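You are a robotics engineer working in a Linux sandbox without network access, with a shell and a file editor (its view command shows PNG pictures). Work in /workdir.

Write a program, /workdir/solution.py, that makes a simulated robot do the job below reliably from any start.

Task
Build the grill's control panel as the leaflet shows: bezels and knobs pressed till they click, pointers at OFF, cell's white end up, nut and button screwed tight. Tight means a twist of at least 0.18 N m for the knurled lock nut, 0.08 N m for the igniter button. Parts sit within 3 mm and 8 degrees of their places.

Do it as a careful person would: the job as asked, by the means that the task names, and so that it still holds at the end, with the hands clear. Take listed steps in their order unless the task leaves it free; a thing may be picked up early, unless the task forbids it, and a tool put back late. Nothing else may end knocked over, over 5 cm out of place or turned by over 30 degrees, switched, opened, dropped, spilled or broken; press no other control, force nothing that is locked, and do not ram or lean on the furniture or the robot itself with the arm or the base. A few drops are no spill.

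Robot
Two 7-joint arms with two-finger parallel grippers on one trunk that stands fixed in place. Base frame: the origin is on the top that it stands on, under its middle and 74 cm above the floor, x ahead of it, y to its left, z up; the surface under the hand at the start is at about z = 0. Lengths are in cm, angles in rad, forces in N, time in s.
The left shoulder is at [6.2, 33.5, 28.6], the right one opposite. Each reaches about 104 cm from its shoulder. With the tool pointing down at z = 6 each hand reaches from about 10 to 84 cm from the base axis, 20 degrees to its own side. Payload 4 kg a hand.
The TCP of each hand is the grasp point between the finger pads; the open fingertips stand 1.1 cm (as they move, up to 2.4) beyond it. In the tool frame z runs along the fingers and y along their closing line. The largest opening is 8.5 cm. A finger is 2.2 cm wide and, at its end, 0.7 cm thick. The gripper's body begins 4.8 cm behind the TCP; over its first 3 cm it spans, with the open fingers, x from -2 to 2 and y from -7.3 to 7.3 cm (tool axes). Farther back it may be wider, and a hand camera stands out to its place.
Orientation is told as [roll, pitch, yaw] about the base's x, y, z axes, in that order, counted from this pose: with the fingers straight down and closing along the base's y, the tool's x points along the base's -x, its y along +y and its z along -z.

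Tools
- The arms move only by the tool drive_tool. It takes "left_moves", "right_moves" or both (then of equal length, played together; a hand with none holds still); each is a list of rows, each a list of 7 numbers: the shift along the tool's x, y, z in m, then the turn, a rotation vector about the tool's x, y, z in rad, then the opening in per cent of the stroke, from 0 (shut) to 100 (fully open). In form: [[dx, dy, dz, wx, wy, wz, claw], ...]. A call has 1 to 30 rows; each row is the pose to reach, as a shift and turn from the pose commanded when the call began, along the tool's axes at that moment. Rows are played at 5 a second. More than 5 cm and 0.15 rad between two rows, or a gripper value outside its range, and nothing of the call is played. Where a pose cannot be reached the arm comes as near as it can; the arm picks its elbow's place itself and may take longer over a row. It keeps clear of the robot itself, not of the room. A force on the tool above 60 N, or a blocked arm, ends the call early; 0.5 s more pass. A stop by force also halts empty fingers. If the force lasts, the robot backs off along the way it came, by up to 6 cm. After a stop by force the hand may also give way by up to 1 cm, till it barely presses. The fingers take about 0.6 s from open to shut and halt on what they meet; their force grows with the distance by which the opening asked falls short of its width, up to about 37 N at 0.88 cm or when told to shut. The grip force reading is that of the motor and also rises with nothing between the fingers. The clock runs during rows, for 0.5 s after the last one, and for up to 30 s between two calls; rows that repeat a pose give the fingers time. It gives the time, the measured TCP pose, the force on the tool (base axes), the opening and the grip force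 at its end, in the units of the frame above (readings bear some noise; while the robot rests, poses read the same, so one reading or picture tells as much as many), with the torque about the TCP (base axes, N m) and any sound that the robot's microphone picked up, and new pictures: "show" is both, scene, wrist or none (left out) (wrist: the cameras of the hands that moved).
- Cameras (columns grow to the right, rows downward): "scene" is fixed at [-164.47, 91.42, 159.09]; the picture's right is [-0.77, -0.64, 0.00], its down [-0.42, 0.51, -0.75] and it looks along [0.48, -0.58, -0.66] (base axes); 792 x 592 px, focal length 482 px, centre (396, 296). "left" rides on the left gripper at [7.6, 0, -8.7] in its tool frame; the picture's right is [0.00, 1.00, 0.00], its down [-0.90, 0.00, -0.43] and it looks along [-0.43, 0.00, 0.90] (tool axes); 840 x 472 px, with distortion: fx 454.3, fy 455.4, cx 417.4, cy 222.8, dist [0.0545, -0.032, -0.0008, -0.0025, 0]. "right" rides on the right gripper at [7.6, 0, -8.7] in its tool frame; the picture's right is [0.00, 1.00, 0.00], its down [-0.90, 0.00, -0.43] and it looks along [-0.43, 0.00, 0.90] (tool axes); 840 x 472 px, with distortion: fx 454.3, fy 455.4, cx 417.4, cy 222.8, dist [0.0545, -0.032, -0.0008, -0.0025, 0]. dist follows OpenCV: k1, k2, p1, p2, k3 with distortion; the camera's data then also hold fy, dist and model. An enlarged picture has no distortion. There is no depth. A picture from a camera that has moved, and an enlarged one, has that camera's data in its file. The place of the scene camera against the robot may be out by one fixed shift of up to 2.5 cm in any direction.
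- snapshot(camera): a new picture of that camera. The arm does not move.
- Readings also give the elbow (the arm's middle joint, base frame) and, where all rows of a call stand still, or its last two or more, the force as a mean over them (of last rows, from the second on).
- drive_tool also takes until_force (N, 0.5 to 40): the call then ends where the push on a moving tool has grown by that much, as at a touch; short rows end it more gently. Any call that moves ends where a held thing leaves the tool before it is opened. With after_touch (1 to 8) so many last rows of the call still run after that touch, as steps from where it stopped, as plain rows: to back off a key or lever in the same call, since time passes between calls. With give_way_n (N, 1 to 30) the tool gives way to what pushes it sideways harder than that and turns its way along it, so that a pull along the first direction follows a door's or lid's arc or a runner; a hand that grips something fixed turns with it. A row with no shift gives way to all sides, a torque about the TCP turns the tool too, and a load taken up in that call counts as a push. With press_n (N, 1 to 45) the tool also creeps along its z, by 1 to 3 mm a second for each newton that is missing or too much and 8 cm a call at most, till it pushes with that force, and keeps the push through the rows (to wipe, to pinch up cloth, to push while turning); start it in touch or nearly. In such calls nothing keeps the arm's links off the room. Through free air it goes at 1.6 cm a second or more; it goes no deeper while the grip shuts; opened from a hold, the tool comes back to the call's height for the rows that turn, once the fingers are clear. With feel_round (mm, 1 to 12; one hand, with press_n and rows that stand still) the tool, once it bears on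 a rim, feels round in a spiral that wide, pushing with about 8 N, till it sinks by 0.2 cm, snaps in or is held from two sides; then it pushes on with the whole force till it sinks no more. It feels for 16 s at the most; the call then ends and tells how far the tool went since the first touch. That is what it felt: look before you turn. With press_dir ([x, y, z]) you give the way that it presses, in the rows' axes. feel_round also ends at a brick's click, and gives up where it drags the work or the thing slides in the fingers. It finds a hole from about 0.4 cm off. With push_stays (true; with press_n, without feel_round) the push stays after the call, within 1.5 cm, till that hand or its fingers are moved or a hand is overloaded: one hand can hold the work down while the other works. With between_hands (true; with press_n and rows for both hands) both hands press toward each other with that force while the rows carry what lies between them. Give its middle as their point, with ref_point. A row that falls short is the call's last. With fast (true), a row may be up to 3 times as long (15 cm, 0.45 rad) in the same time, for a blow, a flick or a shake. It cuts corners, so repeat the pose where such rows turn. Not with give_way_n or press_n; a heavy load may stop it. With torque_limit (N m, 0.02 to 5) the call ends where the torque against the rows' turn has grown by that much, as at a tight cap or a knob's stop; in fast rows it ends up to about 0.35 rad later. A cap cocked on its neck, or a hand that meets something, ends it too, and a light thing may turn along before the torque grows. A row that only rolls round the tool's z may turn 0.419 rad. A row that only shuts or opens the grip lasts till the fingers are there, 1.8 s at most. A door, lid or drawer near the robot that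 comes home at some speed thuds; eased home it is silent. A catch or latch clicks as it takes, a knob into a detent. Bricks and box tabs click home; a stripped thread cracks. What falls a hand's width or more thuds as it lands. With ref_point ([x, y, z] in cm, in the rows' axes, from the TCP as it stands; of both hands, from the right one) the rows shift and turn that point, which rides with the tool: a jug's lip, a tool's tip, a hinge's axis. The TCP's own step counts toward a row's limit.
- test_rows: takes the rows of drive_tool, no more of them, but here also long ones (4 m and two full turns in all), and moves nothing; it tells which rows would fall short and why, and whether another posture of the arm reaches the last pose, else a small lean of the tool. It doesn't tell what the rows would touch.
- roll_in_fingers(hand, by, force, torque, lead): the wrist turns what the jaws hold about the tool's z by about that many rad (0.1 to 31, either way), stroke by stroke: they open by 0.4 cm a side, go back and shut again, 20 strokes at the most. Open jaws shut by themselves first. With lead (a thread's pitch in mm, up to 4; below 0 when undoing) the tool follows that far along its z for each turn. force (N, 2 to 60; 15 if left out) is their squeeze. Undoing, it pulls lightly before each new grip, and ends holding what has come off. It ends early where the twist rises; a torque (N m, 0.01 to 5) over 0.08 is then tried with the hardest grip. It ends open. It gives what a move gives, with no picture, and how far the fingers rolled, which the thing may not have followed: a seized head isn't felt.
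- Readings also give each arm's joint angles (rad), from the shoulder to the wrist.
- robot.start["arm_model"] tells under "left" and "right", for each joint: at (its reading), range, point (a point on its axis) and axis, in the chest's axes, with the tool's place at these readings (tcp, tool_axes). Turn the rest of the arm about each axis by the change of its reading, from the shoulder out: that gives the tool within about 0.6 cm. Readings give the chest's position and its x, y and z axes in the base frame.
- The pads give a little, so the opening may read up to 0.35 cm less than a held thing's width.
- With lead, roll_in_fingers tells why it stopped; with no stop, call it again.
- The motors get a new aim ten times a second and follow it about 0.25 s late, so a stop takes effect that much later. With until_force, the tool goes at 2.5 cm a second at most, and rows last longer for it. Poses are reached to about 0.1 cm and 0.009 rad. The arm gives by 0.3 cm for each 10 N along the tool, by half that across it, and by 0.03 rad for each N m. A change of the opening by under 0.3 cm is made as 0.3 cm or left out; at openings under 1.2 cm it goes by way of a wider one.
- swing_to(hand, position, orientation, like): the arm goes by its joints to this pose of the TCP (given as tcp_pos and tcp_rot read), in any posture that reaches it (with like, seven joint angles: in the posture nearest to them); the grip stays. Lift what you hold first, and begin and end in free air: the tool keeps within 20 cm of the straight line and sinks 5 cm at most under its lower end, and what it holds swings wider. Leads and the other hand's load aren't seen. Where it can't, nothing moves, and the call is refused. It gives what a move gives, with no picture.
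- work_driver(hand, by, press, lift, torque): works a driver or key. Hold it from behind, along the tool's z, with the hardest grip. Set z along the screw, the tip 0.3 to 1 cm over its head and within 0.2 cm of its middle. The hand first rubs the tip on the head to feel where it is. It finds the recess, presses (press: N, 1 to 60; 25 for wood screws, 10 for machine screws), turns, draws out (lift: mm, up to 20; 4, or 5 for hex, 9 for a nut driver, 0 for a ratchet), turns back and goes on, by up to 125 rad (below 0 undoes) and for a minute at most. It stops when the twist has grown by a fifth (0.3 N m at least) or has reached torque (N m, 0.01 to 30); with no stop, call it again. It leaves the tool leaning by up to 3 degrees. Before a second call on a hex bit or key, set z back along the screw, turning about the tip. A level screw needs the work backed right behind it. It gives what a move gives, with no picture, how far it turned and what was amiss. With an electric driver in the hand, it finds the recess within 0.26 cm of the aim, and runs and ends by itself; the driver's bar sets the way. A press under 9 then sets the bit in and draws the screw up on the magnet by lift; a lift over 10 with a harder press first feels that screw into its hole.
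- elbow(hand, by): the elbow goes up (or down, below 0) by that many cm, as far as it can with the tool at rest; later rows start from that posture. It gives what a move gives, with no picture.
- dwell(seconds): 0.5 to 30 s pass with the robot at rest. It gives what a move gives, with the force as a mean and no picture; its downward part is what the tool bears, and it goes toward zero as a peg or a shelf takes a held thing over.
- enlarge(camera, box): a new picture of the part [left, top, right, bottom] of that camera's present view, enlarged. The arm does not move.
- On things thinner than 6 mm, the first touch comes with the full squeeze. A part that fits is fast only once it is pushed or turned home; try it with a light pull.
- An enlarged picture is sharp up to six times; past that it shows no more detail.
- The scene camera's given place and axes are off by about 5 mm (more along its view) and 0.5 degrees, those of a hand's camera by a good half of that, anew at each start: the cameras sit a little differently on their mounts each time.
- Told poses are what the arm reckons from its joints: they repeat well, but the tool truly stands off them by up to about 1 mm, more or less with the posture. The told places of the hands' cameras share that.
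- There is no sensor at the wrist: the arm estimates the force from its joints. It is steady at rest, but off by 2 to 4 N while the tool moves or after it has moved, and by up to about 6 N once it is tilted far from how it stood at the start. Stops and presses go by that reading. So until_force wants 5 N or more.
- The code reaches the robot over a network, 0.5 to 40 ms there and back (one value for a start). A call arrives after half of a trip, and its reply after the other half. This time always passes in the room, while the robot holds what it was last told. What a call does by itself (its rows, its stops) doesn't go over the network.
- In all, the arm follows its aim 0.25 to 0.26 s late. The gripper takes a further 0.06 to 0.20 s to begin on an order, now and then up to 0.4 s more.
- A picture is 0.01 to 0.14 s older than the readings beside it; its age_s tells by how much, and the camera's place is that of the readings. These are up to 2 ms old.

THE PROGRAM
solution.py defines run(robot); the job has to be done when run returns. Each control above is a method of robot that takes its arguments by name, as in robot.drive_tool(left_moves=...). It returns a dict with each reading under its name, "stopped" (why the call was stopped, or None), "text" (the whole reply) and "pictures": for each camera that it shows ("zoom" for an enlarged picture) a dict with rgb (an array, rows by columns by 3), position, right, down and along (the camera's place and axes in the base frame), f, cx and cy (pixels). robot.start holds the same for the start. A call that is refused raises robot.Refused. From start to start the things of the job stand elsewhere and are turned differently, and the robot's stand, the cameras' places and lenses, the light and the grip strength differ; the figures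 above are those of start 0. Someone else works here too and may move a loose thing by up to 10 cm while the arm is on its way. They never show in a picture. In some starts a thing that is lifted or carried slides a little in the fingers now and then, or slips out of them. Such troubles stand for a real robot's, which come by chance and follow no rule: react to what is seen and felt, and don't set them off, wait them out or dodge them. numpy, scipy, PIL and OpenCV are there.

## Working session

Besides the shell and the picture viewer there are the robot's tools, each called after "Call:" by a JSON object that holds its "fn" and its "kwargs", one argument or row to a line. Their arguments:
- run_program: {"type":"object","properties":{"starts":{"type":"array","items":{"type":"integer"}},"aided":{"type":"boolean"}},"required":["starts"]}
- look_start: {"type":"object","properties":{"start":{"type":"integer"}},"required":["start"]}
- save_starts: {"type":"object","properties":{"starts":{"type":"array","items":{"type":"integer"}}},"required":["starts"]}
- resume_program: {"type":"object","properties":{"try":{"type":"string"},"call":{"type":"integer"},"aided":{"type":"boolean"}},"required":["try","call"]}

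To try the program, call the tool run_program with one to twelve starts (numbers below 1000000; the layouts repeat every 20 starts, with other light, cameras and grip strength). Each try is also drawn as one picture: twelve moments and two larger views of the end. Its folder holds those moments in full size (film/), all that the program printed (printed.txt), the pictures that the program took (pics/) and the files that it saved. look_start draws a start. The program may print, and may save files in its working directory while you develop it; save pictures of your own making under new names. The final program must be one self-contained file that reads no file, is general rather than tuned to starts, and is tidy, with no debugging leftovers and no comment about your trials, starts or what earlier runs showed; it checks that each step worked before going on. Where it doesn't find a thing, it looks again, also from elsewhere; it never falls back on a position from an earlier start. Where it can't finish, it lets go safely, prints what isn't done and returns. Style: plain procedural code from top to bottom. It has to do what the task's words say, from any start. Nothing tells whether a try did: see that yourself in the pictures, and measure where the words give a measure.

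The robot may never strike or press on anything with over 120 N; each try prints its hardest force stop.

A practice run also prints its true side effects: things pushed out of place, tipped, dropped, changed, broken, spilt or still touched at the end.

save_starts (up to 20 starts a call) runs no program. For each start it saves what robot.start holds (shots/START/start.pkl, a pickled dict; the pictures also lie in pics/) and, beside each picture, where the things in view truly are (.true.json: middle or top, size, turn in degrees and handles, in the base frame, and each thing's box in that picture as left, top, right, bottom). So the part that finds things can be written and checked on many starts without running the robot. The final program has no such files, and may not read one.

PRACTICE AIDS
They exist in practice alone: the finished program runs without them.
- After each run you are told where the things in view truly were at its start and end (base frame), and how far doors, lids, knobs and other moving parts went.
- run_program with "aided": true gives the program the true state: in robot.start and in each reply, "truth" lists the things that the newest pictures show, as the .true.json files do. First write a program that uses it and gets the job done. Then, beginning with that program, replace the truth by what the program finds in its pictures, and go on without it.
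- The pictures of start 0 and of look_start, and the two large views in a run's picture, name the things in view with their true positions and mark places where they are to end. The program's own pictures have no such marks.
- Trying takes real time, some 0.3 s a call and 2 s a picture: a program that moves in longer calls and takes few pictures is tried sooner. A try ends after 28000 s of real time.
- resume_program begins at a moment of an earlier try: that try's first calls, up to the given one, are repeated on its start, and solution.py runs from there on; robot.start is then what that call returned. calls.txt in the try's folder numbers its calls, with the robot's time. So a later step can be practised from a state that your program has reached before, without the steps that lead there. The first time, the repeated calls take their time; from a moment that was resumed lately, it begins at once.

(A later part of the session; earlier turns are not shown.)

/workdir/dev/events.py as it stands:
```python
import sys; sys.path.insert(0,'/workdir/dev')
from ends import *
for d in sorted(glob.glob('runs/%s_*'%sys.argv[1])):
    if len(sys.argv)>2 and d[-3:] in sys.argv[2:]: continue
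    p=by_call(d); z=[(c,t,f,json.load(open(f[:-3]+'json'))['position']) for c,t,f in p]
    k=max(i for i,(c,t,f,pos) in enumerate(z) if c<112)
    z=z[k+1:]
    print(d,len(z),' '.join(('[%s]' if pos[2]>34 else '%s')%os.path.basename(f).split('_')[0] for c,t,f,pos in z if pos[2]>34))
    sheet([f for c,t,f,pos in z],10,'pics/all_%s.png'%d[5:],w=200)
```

View /workdir/pics/all_045_start122.png

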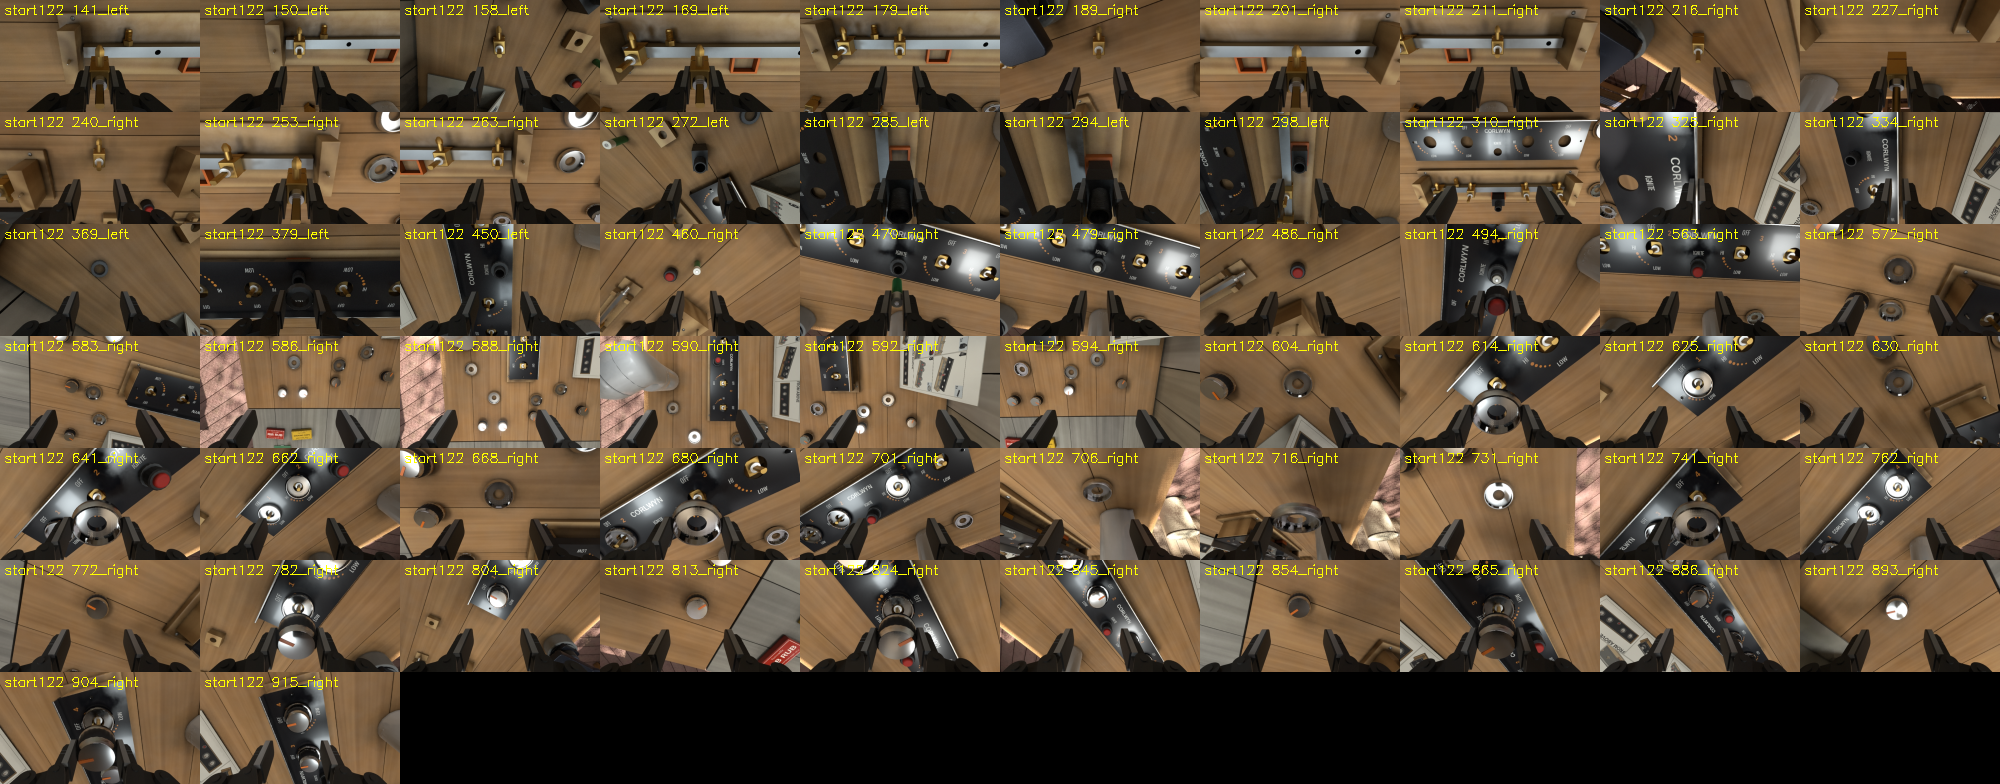

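View /workdir/pics/all_045_start123.png

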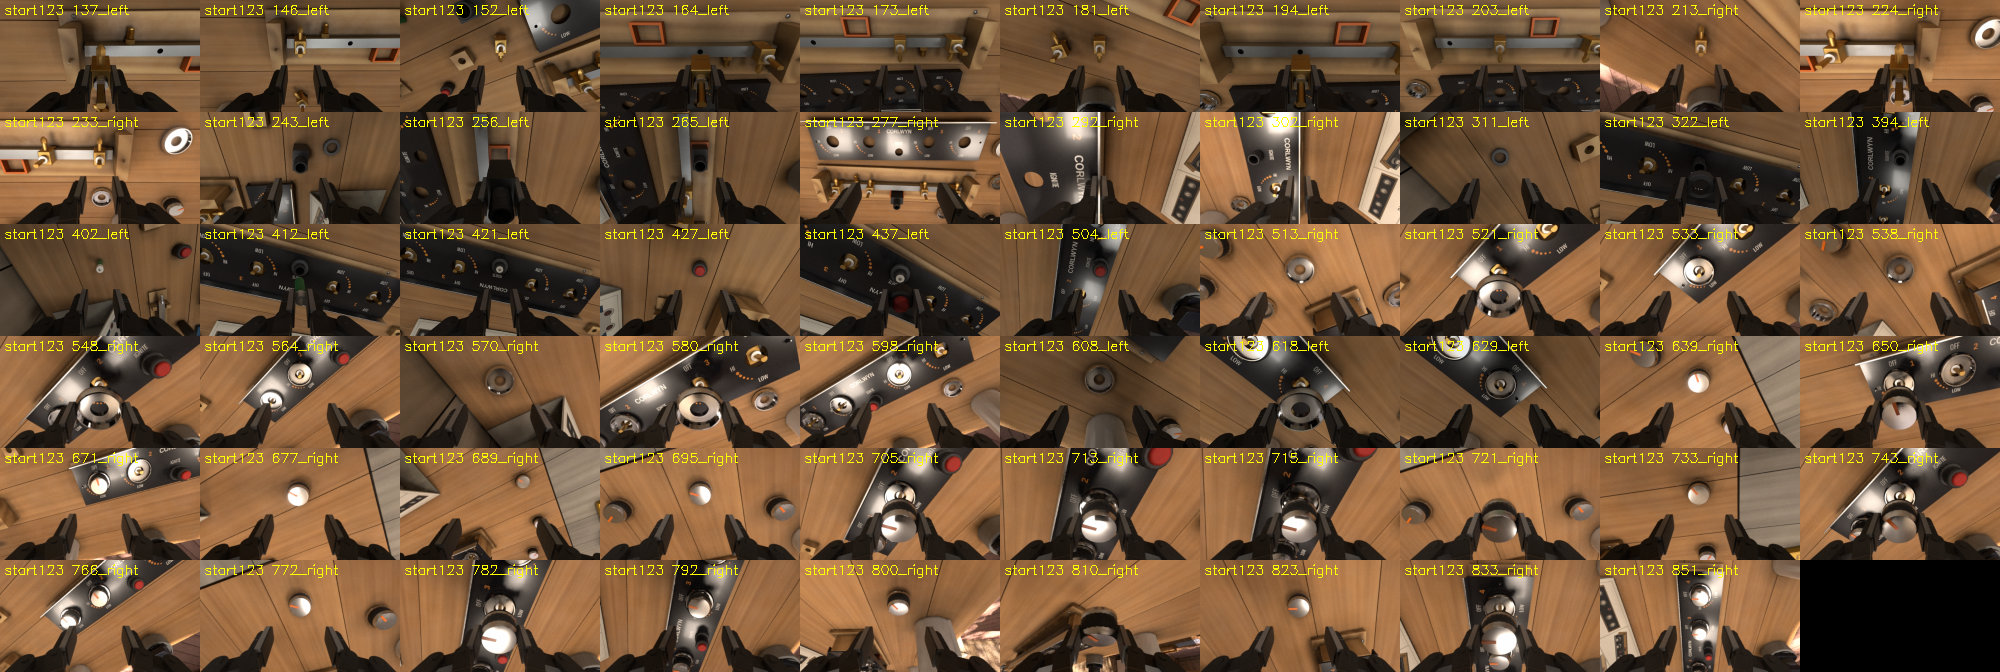

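View /workdir/pics/all_045_start124.png

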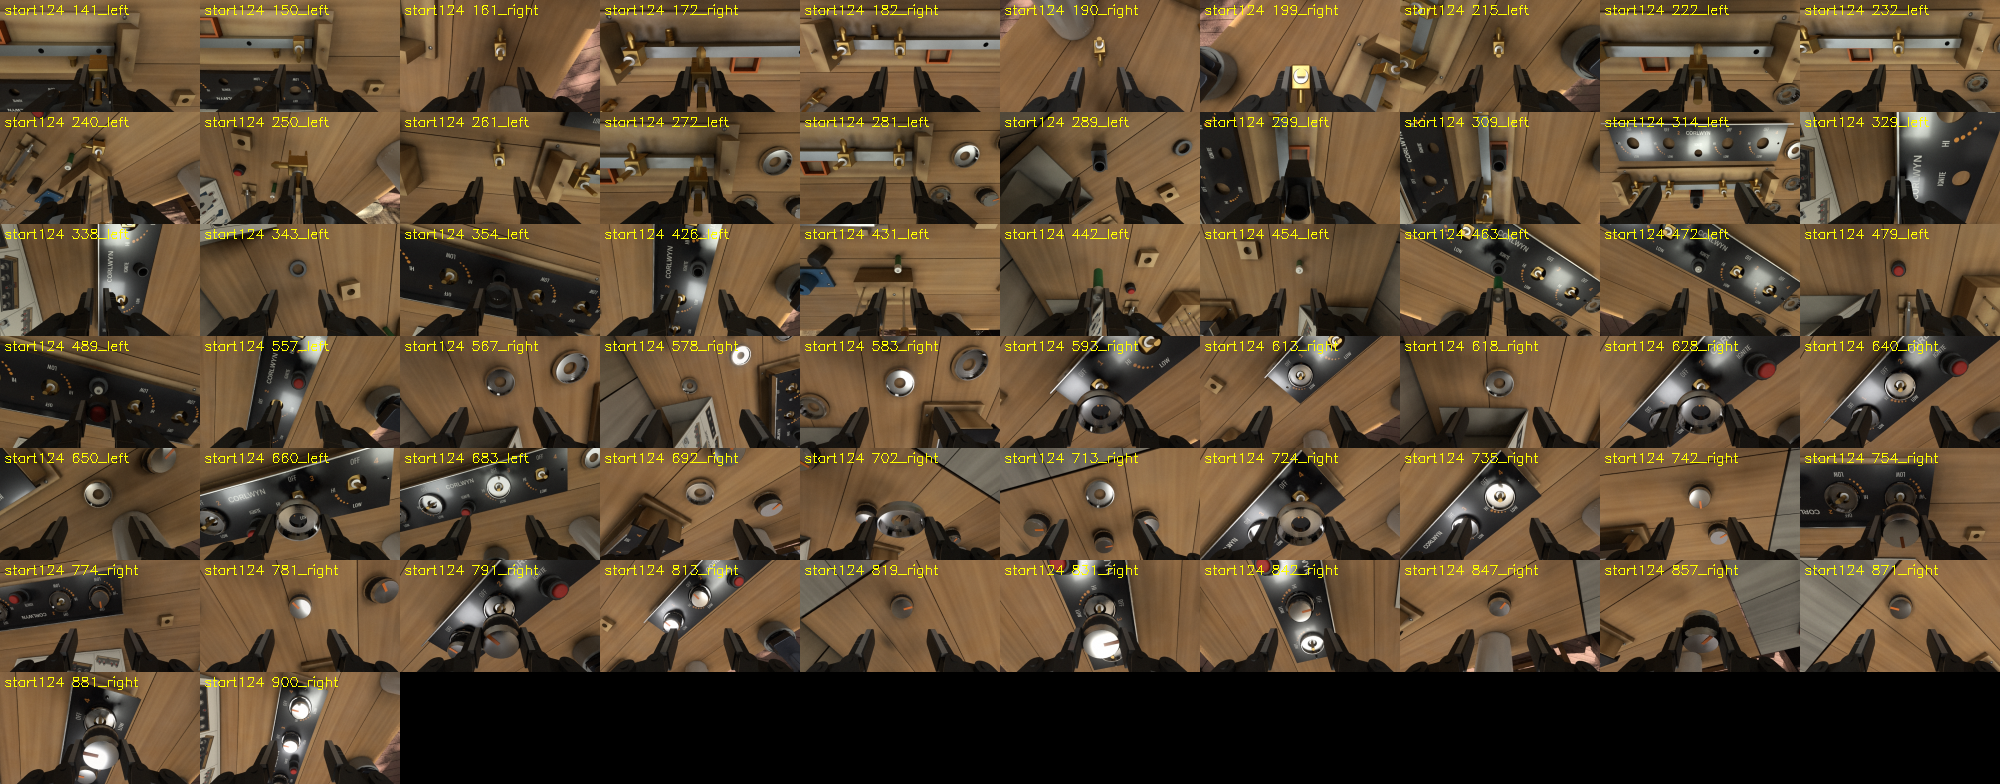

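View /workdir/pics/all_045_start125.png

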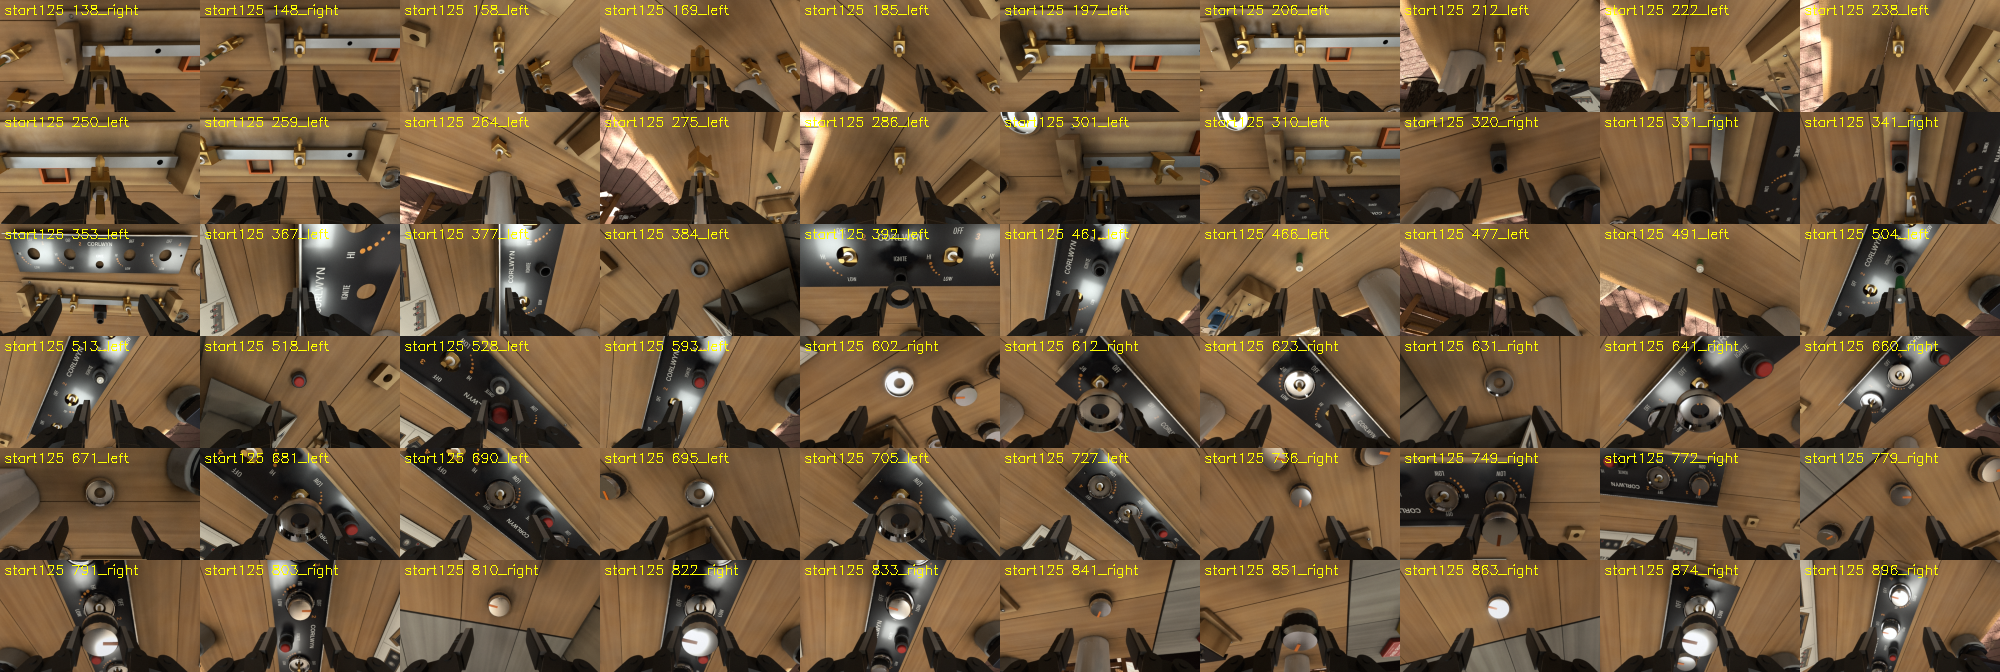

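View /workdir/pics/all_045_start127.png

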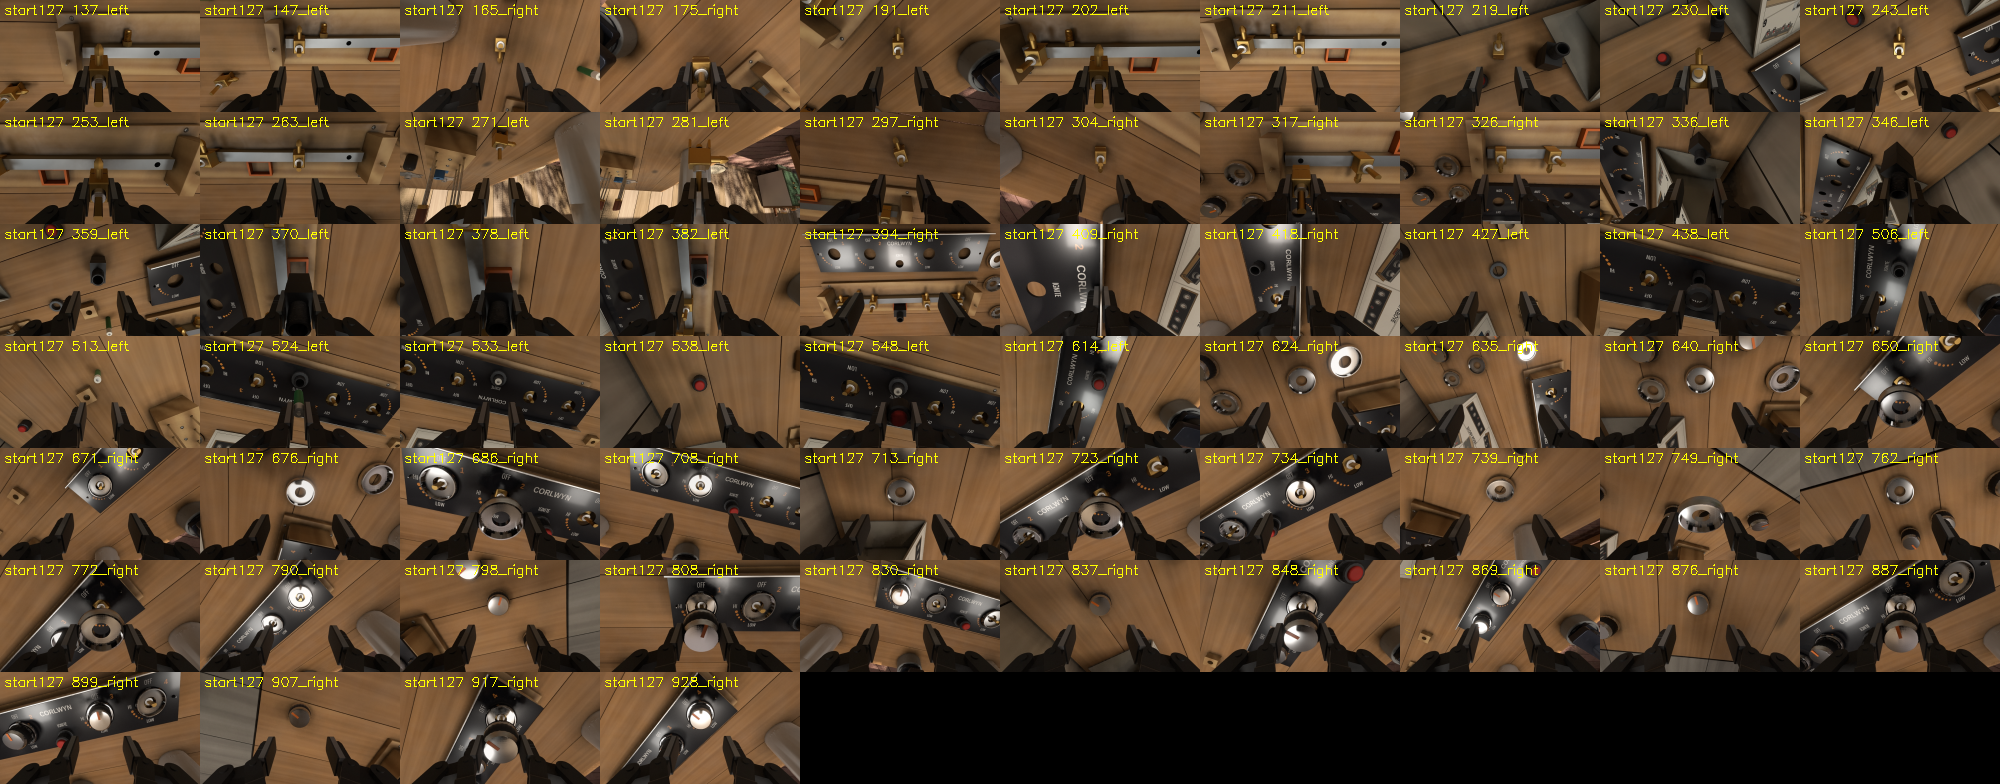

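Call:
{"fn": "run_program", "kwargs": {
  "starts": [126,129,134,136,137]
}}

```text
start 126: the program ran to its end; ended at 1403 s after 812 calls; force stops 0; side effects: none; picture: runs/046_start126/film.png
truly, at the start (base frame, cm): control panel middle [45.7, -6.0, 1.7], turned -91.0 degrees; gas valve middle [43.5, 22.4, 3.2], turned 158.0 degrees; gas valve middle [26.4, 24.6, 3.2], turned 118.0 degrees; gas valve middle [66.9, 27.5, 3.2], turned -129.0 degrees; igniter module middle [58.6, 25.0, 3.7], turned -151.0 degrees; igniter cell middle [39.9, 36.2, 2.5], turned -19.0 degrees; knob bezel middle [18.8, -37.4, 0.7], turned -166.0 degrees; control knob middle [17.6, -54.8, 1.6], turned 17.0 degrees; knob bezel middle [30.0, -36.9, 0.7], turned 15.0 degrees; control knob middle [26.6, -48.8, 1.6], turned -117.0 degrees; knob bezel middle [38.9, -38.0, 0.7], turned 79.0 degrees; control knob middle [40.1, -47.5, 1.6], turned 99.0 degrees; knob bezel middle [60.2, -36.3, 0.7], turned -99.0 degrees; control knob middle [50.4, -46.0, 1.6], turned 54.0 degrees; knurled lock nut middle [51.5, 22.6, 0.5], turned -107.0 degrees; igniter button middle [48.9, 31.0, 1.3], turned -168.0 degrees
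truly, at the end (base frame, cm): control panel middle [29.9, -6.0, 6.5], turned -90.0 degrees; gas valve middle [31.2, 12.5, 5.2], turned -90.0 degrees; gas valve middle [31.2, 2.5, 5.2], turned -90.0 degrees; gas valve middle [31.2, -14.5, 5.2], turned -90.0 degrees; knob bezel middle [30.0, -24.5, 6.6], turned -91.0 degrees; control knob middle [30.0, -24.5, 8.4], turned -90.0 degrees; knob bezel middle [30.0, -14.5, 6.6], turned 60.0 degrees; control knob middle [30.0, -14.5, 8.4], turned -89.0 degrees; knob bezel middle [29.9, 12.5, 6.6], turned -176.0 degrees; control knob middle [30.0, 12.5, 8.4], turned -91.0 degrees; knurled lock nut middle [27.1, -6.0, 6.8], turned -158.0 degrees; igniter button middle [27.1, -6.0, 8.9], turned 138.0 degrees; kebab skewer middle [25.1, 51.4, 9.1], turned -90.0 degrees; kebab skewer middle [30.1, 47.1, 9.1], turned -90.0 degrees; rub tin middle [7.5, -75.5, 0.8], turned -6.0 degrees; smoking chips carton middle [21.5, -76.0, 0.8], turned 5.0 degrees

start 129: the program ran to its end; ended at 1947 s after 1041 calls; force stops 0; side effects: none; picture: runs/046_start129/film.png
truly, at the start (base frame, cm): control panel middle [45.8, -18.1, 1.7], turned -90.0 degrees; gas valve middle [21.1, -9.3, 3.2], turned 134.0 degrees; gas valve middle [42.6, 27.1, 3.2], turned -54.0 degrees; gas valve middle [4.2, 8.3, 3.2], turned -162.0 degrees; gas valve middle [31.6, 25.6, 3.2], turned -125.0 degrees; igniter module middle [8.6, -0.2, 3.7], turned 103.0 degrees; igniter cell middle [51.1, 23.2, 2.5], turned -2.0 degrees; knob bezel middle [22.4, -47.7, 0.7], turned 123.0 degrees; control knob middle [5.8, -45.0, 1.6], turned 94.0 degrees; knob bezel middle [32.2, -46.9, 0.7], turned -98.0 degrees; knob bezel middle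 [40.9, -50.4, 0.7], turned -78.0 degrees; control knob middle [33.2, -60.3, 1.6], turned 156.0 degrees; knob bezel middle [50.2, -50.4, 0.7], turned 62.0 degrees; control knob middle [42.4, -59.6, 1.6], turned 162.0 degrees; knurled lock nut middle [57.9, 11.6, 0.5], turned 167.0 degrees; igniter button middle [64.3, 18.4, 1.3], turned 108.0 degrees
truly, at the end (base frame, cm): control panel middle [30.0, -16.0, 6.5], turned -90.0 degrees; gas valve middle [31.2, -24.5, 5.2], turned -90.0 degrees; gas valve middle [31.2, 2.5, 5.2], turned -90.0 degrees; gas valve middle [31.2, -7.5, 5.2], turned -90.0 degrees; knob bezel middle [30.0, -34.5, 6.6], turned -131.0 degrees; control knob middle [30.0, -34.5, 8.4], turned -90.0 degrees; knob bezel middle [30.0, -24.5, 6.6], turned -23.0 degrees; control knob middle [30.0, 2.5, 8.4], turned -89.0 degrees; knob bezel middle [30.0, -7.5, 6.6], turned 16.0 degrees; control knob middle [30.0, -24.5, 8.4], turned -90.0 degrees; knob bezel middle [30.0, 2.5, 6.6], turned 152.0 degrees; control knob middle [30.0, -7.5, 8.4], turned -91.0 degrees; knurled lock nut middle [27.1, -16.0, 6.8], turned 118.0 degrees; igniter button middle [27.1, -16.0, 8.9], turned 43.0 degrees; kebab skewer middle [25.1, 46.1, 9.1], turned -90.0 degrees; kebab skewer middle [30.1, 45.9, 9.1], turned -90.0 degrees

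start 134: the program ran to its end; ended at 2461 s after 1319 calls; force stops 0; side effects: none; picture: runs/046_start134/film.png
truly, at the start (base frame, cm): control panel middle [35.9, -13.9, 1.7], turned -88.0 degrees; gas valve middle [49.1, 9.0, 3.2], turned 168.0 degrees; igniter module middle [45.7, 16.4, 3.7], turned -156.0 degrees; knob bezel middle [-2.8, -51.7, 0.7], turned -84.0 degrees; control knob middle [5.0, -63.8, 1.6], turned -52.0 degrees; knob bezel middle [23.2, -47.3, 0.7], turned -99.0 degrees; control knob middle [14.4, -47.9, 1.6], turned -116.0 degrees; knob bezel middle [32.2, -43.9, 0.7], turned -109.0 degrees; control knob middle [29.3, -55.6, 1.6], turned -6.0 degrees; knob bezel middle [41.9, -51.2, 0.7], turned -124.0 degrees; control knob middle [50.9, -54.0, 1.6], turned -32.0 degrees; leaflet middle [54.6, -19.6, 13.3], turned -90.0 degrees
truly, at the end (base frame, cm): control panel middle [20.1, -16.0, 6.5], turned -90.0 degrees; knob bezel middle [20.1, -24.5, 6.6], turned 65.0 degrees; knob bezel middle [20.1, -34.5, 6.6], turned -54.0 degrees; control knob middle [20.0, -34.6, 8.4], turned -89.0 degrees; control knob middle [20.0, 2.5, 8.4], turned -89.0 degrees; control knob middle [20.0, -24.6, 8.4], turned -90.0 degrees; knurled lock nut middle [17.1, -16.0, 6.8], turned 58.0 degrees; igniter button middle [17.1, -16.0, 8.9], turned 18.0 degrees; spit rod middle [33.0, 50.4, 2.4], turned 0.0 degrees

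start 136: the program ran to its end; ended at 1463 s after 862 calls; force stops 0; side effects: none; picture: runs/046_start136/film.png
truly, at the start (base frame, cm): control panel middle [46.4, -5.8, 1.7], turned -89.0 degrees; gas valve middle [49.6, 23.0, 3.2], turned -4.0 degrees; igniter module middle [20.5, 24.6, 3.7], turned -173.0 degrees; igniter cell middle [41.2, 22.0, 2.5], turned 68.0 degrees; knob bezel middle [18.8, -24.6, 0.7], turned -51.0 degrees; control knob middle [16.0, -38.9, 1.6], turned 118.0 degrees; knob bezel middle [29.9, -37.6, 0.7], turned -104.0 degrees; control knob middle [23.4, -52.1, 1.6], turned 26.0 degrees; knob bezel middle [41.6, -35.9, 0.7], turned -82.0 degrees; control knob middle [39.2, -46.0, 1.6], turned -84.0 degrees; knob bezel middle [54.7, -41.7, 0.7], turned -12.0 degrees; control knob middle [53.3, -52.2, 1.6], turned -113.0 degrees; knurled lock nut middle [58.8, 16.4, 0.5], turned -140.0 degrees; igniter button middle [67.1, 22.7, 1.3], turned -142.0 degrees; leaflet middle [64.4, -8.9, 13.3], turned -88.0 degrees; kebab skewer middle [30.1, 47.1, 9.1], turned -90.0 degrees
truly, at the end (base frame, cm): control panel middle [30.0, -6.0, 6.5], turned -90.0 degrees; gas valve middle [31.2, 2.5, 5.2], turned -90.0 degrees; gas valve middle [31.2, -24.5, 5.2], turned -90.0 degrees; gas valve middle [31.2, -14.5, 5.2], turned -90.0 degrees; knob bezel middle [30.0, -24.5, 6.6], turned 9.0 degrees; control knob middle [30.0, -24.5, 8.4], turned -89.0 degrees; knob bezel middle [30.0, -14.5, 6.6], turned -30.0 degrees; control knob middle [30.0, -14.5, 8.4], turned -90.0 degrees; control knob middle [30.0, 12.5, 8.4], turned -89.0 degrees; knob bezel middle [30.0, 2.5, 6.6], turned 63.0 degrees; knurled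 lock nut middle [27.1, -6.0, 6.8], turned 179.0 degrees; igniter button middle [27.1, -6.0, 8.9], turned -153.0 degrees; kebab skewer middle [30.1, 51.6, 9.1], turned -90.0 degrees; kebab skewer middle [30.1, 47.1, 9.1], turned -90.0 degrees; rub tin middle [7.5, -75.5, 0.8], turned -6.0 degrees; smoking chips carton middle [21.5, -76.0, 0.8], turned 5.0 degrees

start 137: the program ran to its end; ended at 1473 s after 865 calls; force stops 0; side effects: none; picture: runs/046_start137/film.png
truly, at the start (base frame, cm): control panel middle [39.0, 2.8, 1.7], turned -92.0 degrees; gas valve middle [44.2, 53.2, 3.2], turned 117.0 degrees; gas valve middle [24.3, 44.6, 3.2], turned 62.0 degrees; gas valve middle [31.4, 36.4, 3.2], turned -71.0 degrees; igniter module middle [58.6, 33.0, 3.7], turned -33.0 degrees; igniter cell middle [35.4, 47.0, 2.5], turned -169.0 degrees; knob bezel middle [3.6, -12.7, 0.7], turned 83.0 degrees; control knob middle [1.7, -23.2, 1.6], turned -28.0 degrees; knob bezel middle [19.5, -26.7, 0.7], turned -69.0 degrees; knob bezel middle [37.1, -28.9, 0.7], turned -110.0 degrees; control knob middle [31.9, -38.9, 1.6], turned -56.0 degrees; knob bezel middle [53.4, -23.8, 0.7], turned -77.0 degrees; control knob middle [46.0, -30.5, 1.6], turned 4.0 degrees; knurled lock nut middle [50.6, 35.2, 0.5], turned -137.0 degrees; igniter button middle [40.6, 32.9, 1.3], turned -93.0 degrees; leaflet middle [58.1, 4.0, 13.3], turned -91.0 degrees
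truly, at the end (base frame, cm): control panel middle [25.0, 4.0, 6.5], turned -90.0 degrees; gas valve middle [26.2, -4.5, 5.2], turned -90.0 degrees; gas valve middle [26.2, -14.4, 5.2], turned -90.0 degrees; gas valve middle [26.2, 12.6, 5.2], turned -90.0 degrees; knob bezel middle [25.0, -14.5, 6.6], turned 130.0 degrees; control knob middle [25.0, -14.4, 8.4], turned -89.0 degrees; knob bezel middle [25.0, -4.5, 6.6], turned -10.0 degrees; control knob middle [25.0, -4.4, 8.4], turned -89.0 degrees; control knob middle [25.0, 12.5, 8.4], turned -90.0 degrees; knob bezel middle [25.0, 12.5, 6.6], turned -17.0 degrees; igniter button middle [22.1, 4.0, 8.9], turned -151.0 degrees; kebab skewer middle [20.1, 61.4, 9.1], turned -90.0 degrees; kebab skewer middle [20.1, 66.1, 9.1], turned -90.0 degrees; kebab skewer middle [20.1, 57.1, 9.1], turned -90.0 degrees; kebab skewer middle [25.1, 61.6, 9.1], turned -90.0 degrees; kebab skewer middle [25.1, 65.9, 9.1], turned -90.0 degrees
```

```bash
cd /workdir && md5sum solution.py runs/046_start137/solution.py; for d in runs/045_* runs/046_*; do echo "$d printed: [$(cat $d/printed.txt)]"; done; python3 dev/ends.py 046 && python3 dev/events.py 046
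```

```text
3bac202aee7b7fcd1701c35ba3dd956c  solution.py
3bac202aee7b7fcd1701c35ba3dd956c  runs/046_start137/solution.py
runs/045_start122 printed: []
runs/045_start123 printed: []
runs/045_start124 printed: []
runs/045_start125 printed: []
runs/045_start127 printed: []
runs/046_start126 printed: []
runs/046_start129 printed: []
runs/046_start134 printed: []
runs/046_start136 printed: []
runs/046_start137 printed: []
runs/046_start126 9 9 6
runs/046_start129 9 9 6
runs/046_start134 9 9 10
runs/046_start136 9 9 6
runs/046_start137 9 9 6
runs/046_start126 56 
runs/046_start129 95 [305] [308] [310] [312] [322] [324] [386] [388] [390] [392] [394] [403] [405] [408] [976]
runs/046_start134 148 [269] [272] [275] [277] [279] [281] [283] [285] [295] [297] [299] [882] [943] [946] [948] [950] [952] [954] [956] [958] [960] [998] [1003] [1005] [1007] [1009] [1011] [1013] [1015] [1017] [1051] [1054] [1056] [1058] [1060] [1062] [1064] [1066] [1068] [1120] [1125] [1127] [1129] [1131] [1133] [1135] [1196] [1199] [1201] [1203] [1205] [1207] [1209]
runs/046_start136 61 
runs/046_start137 63 
```

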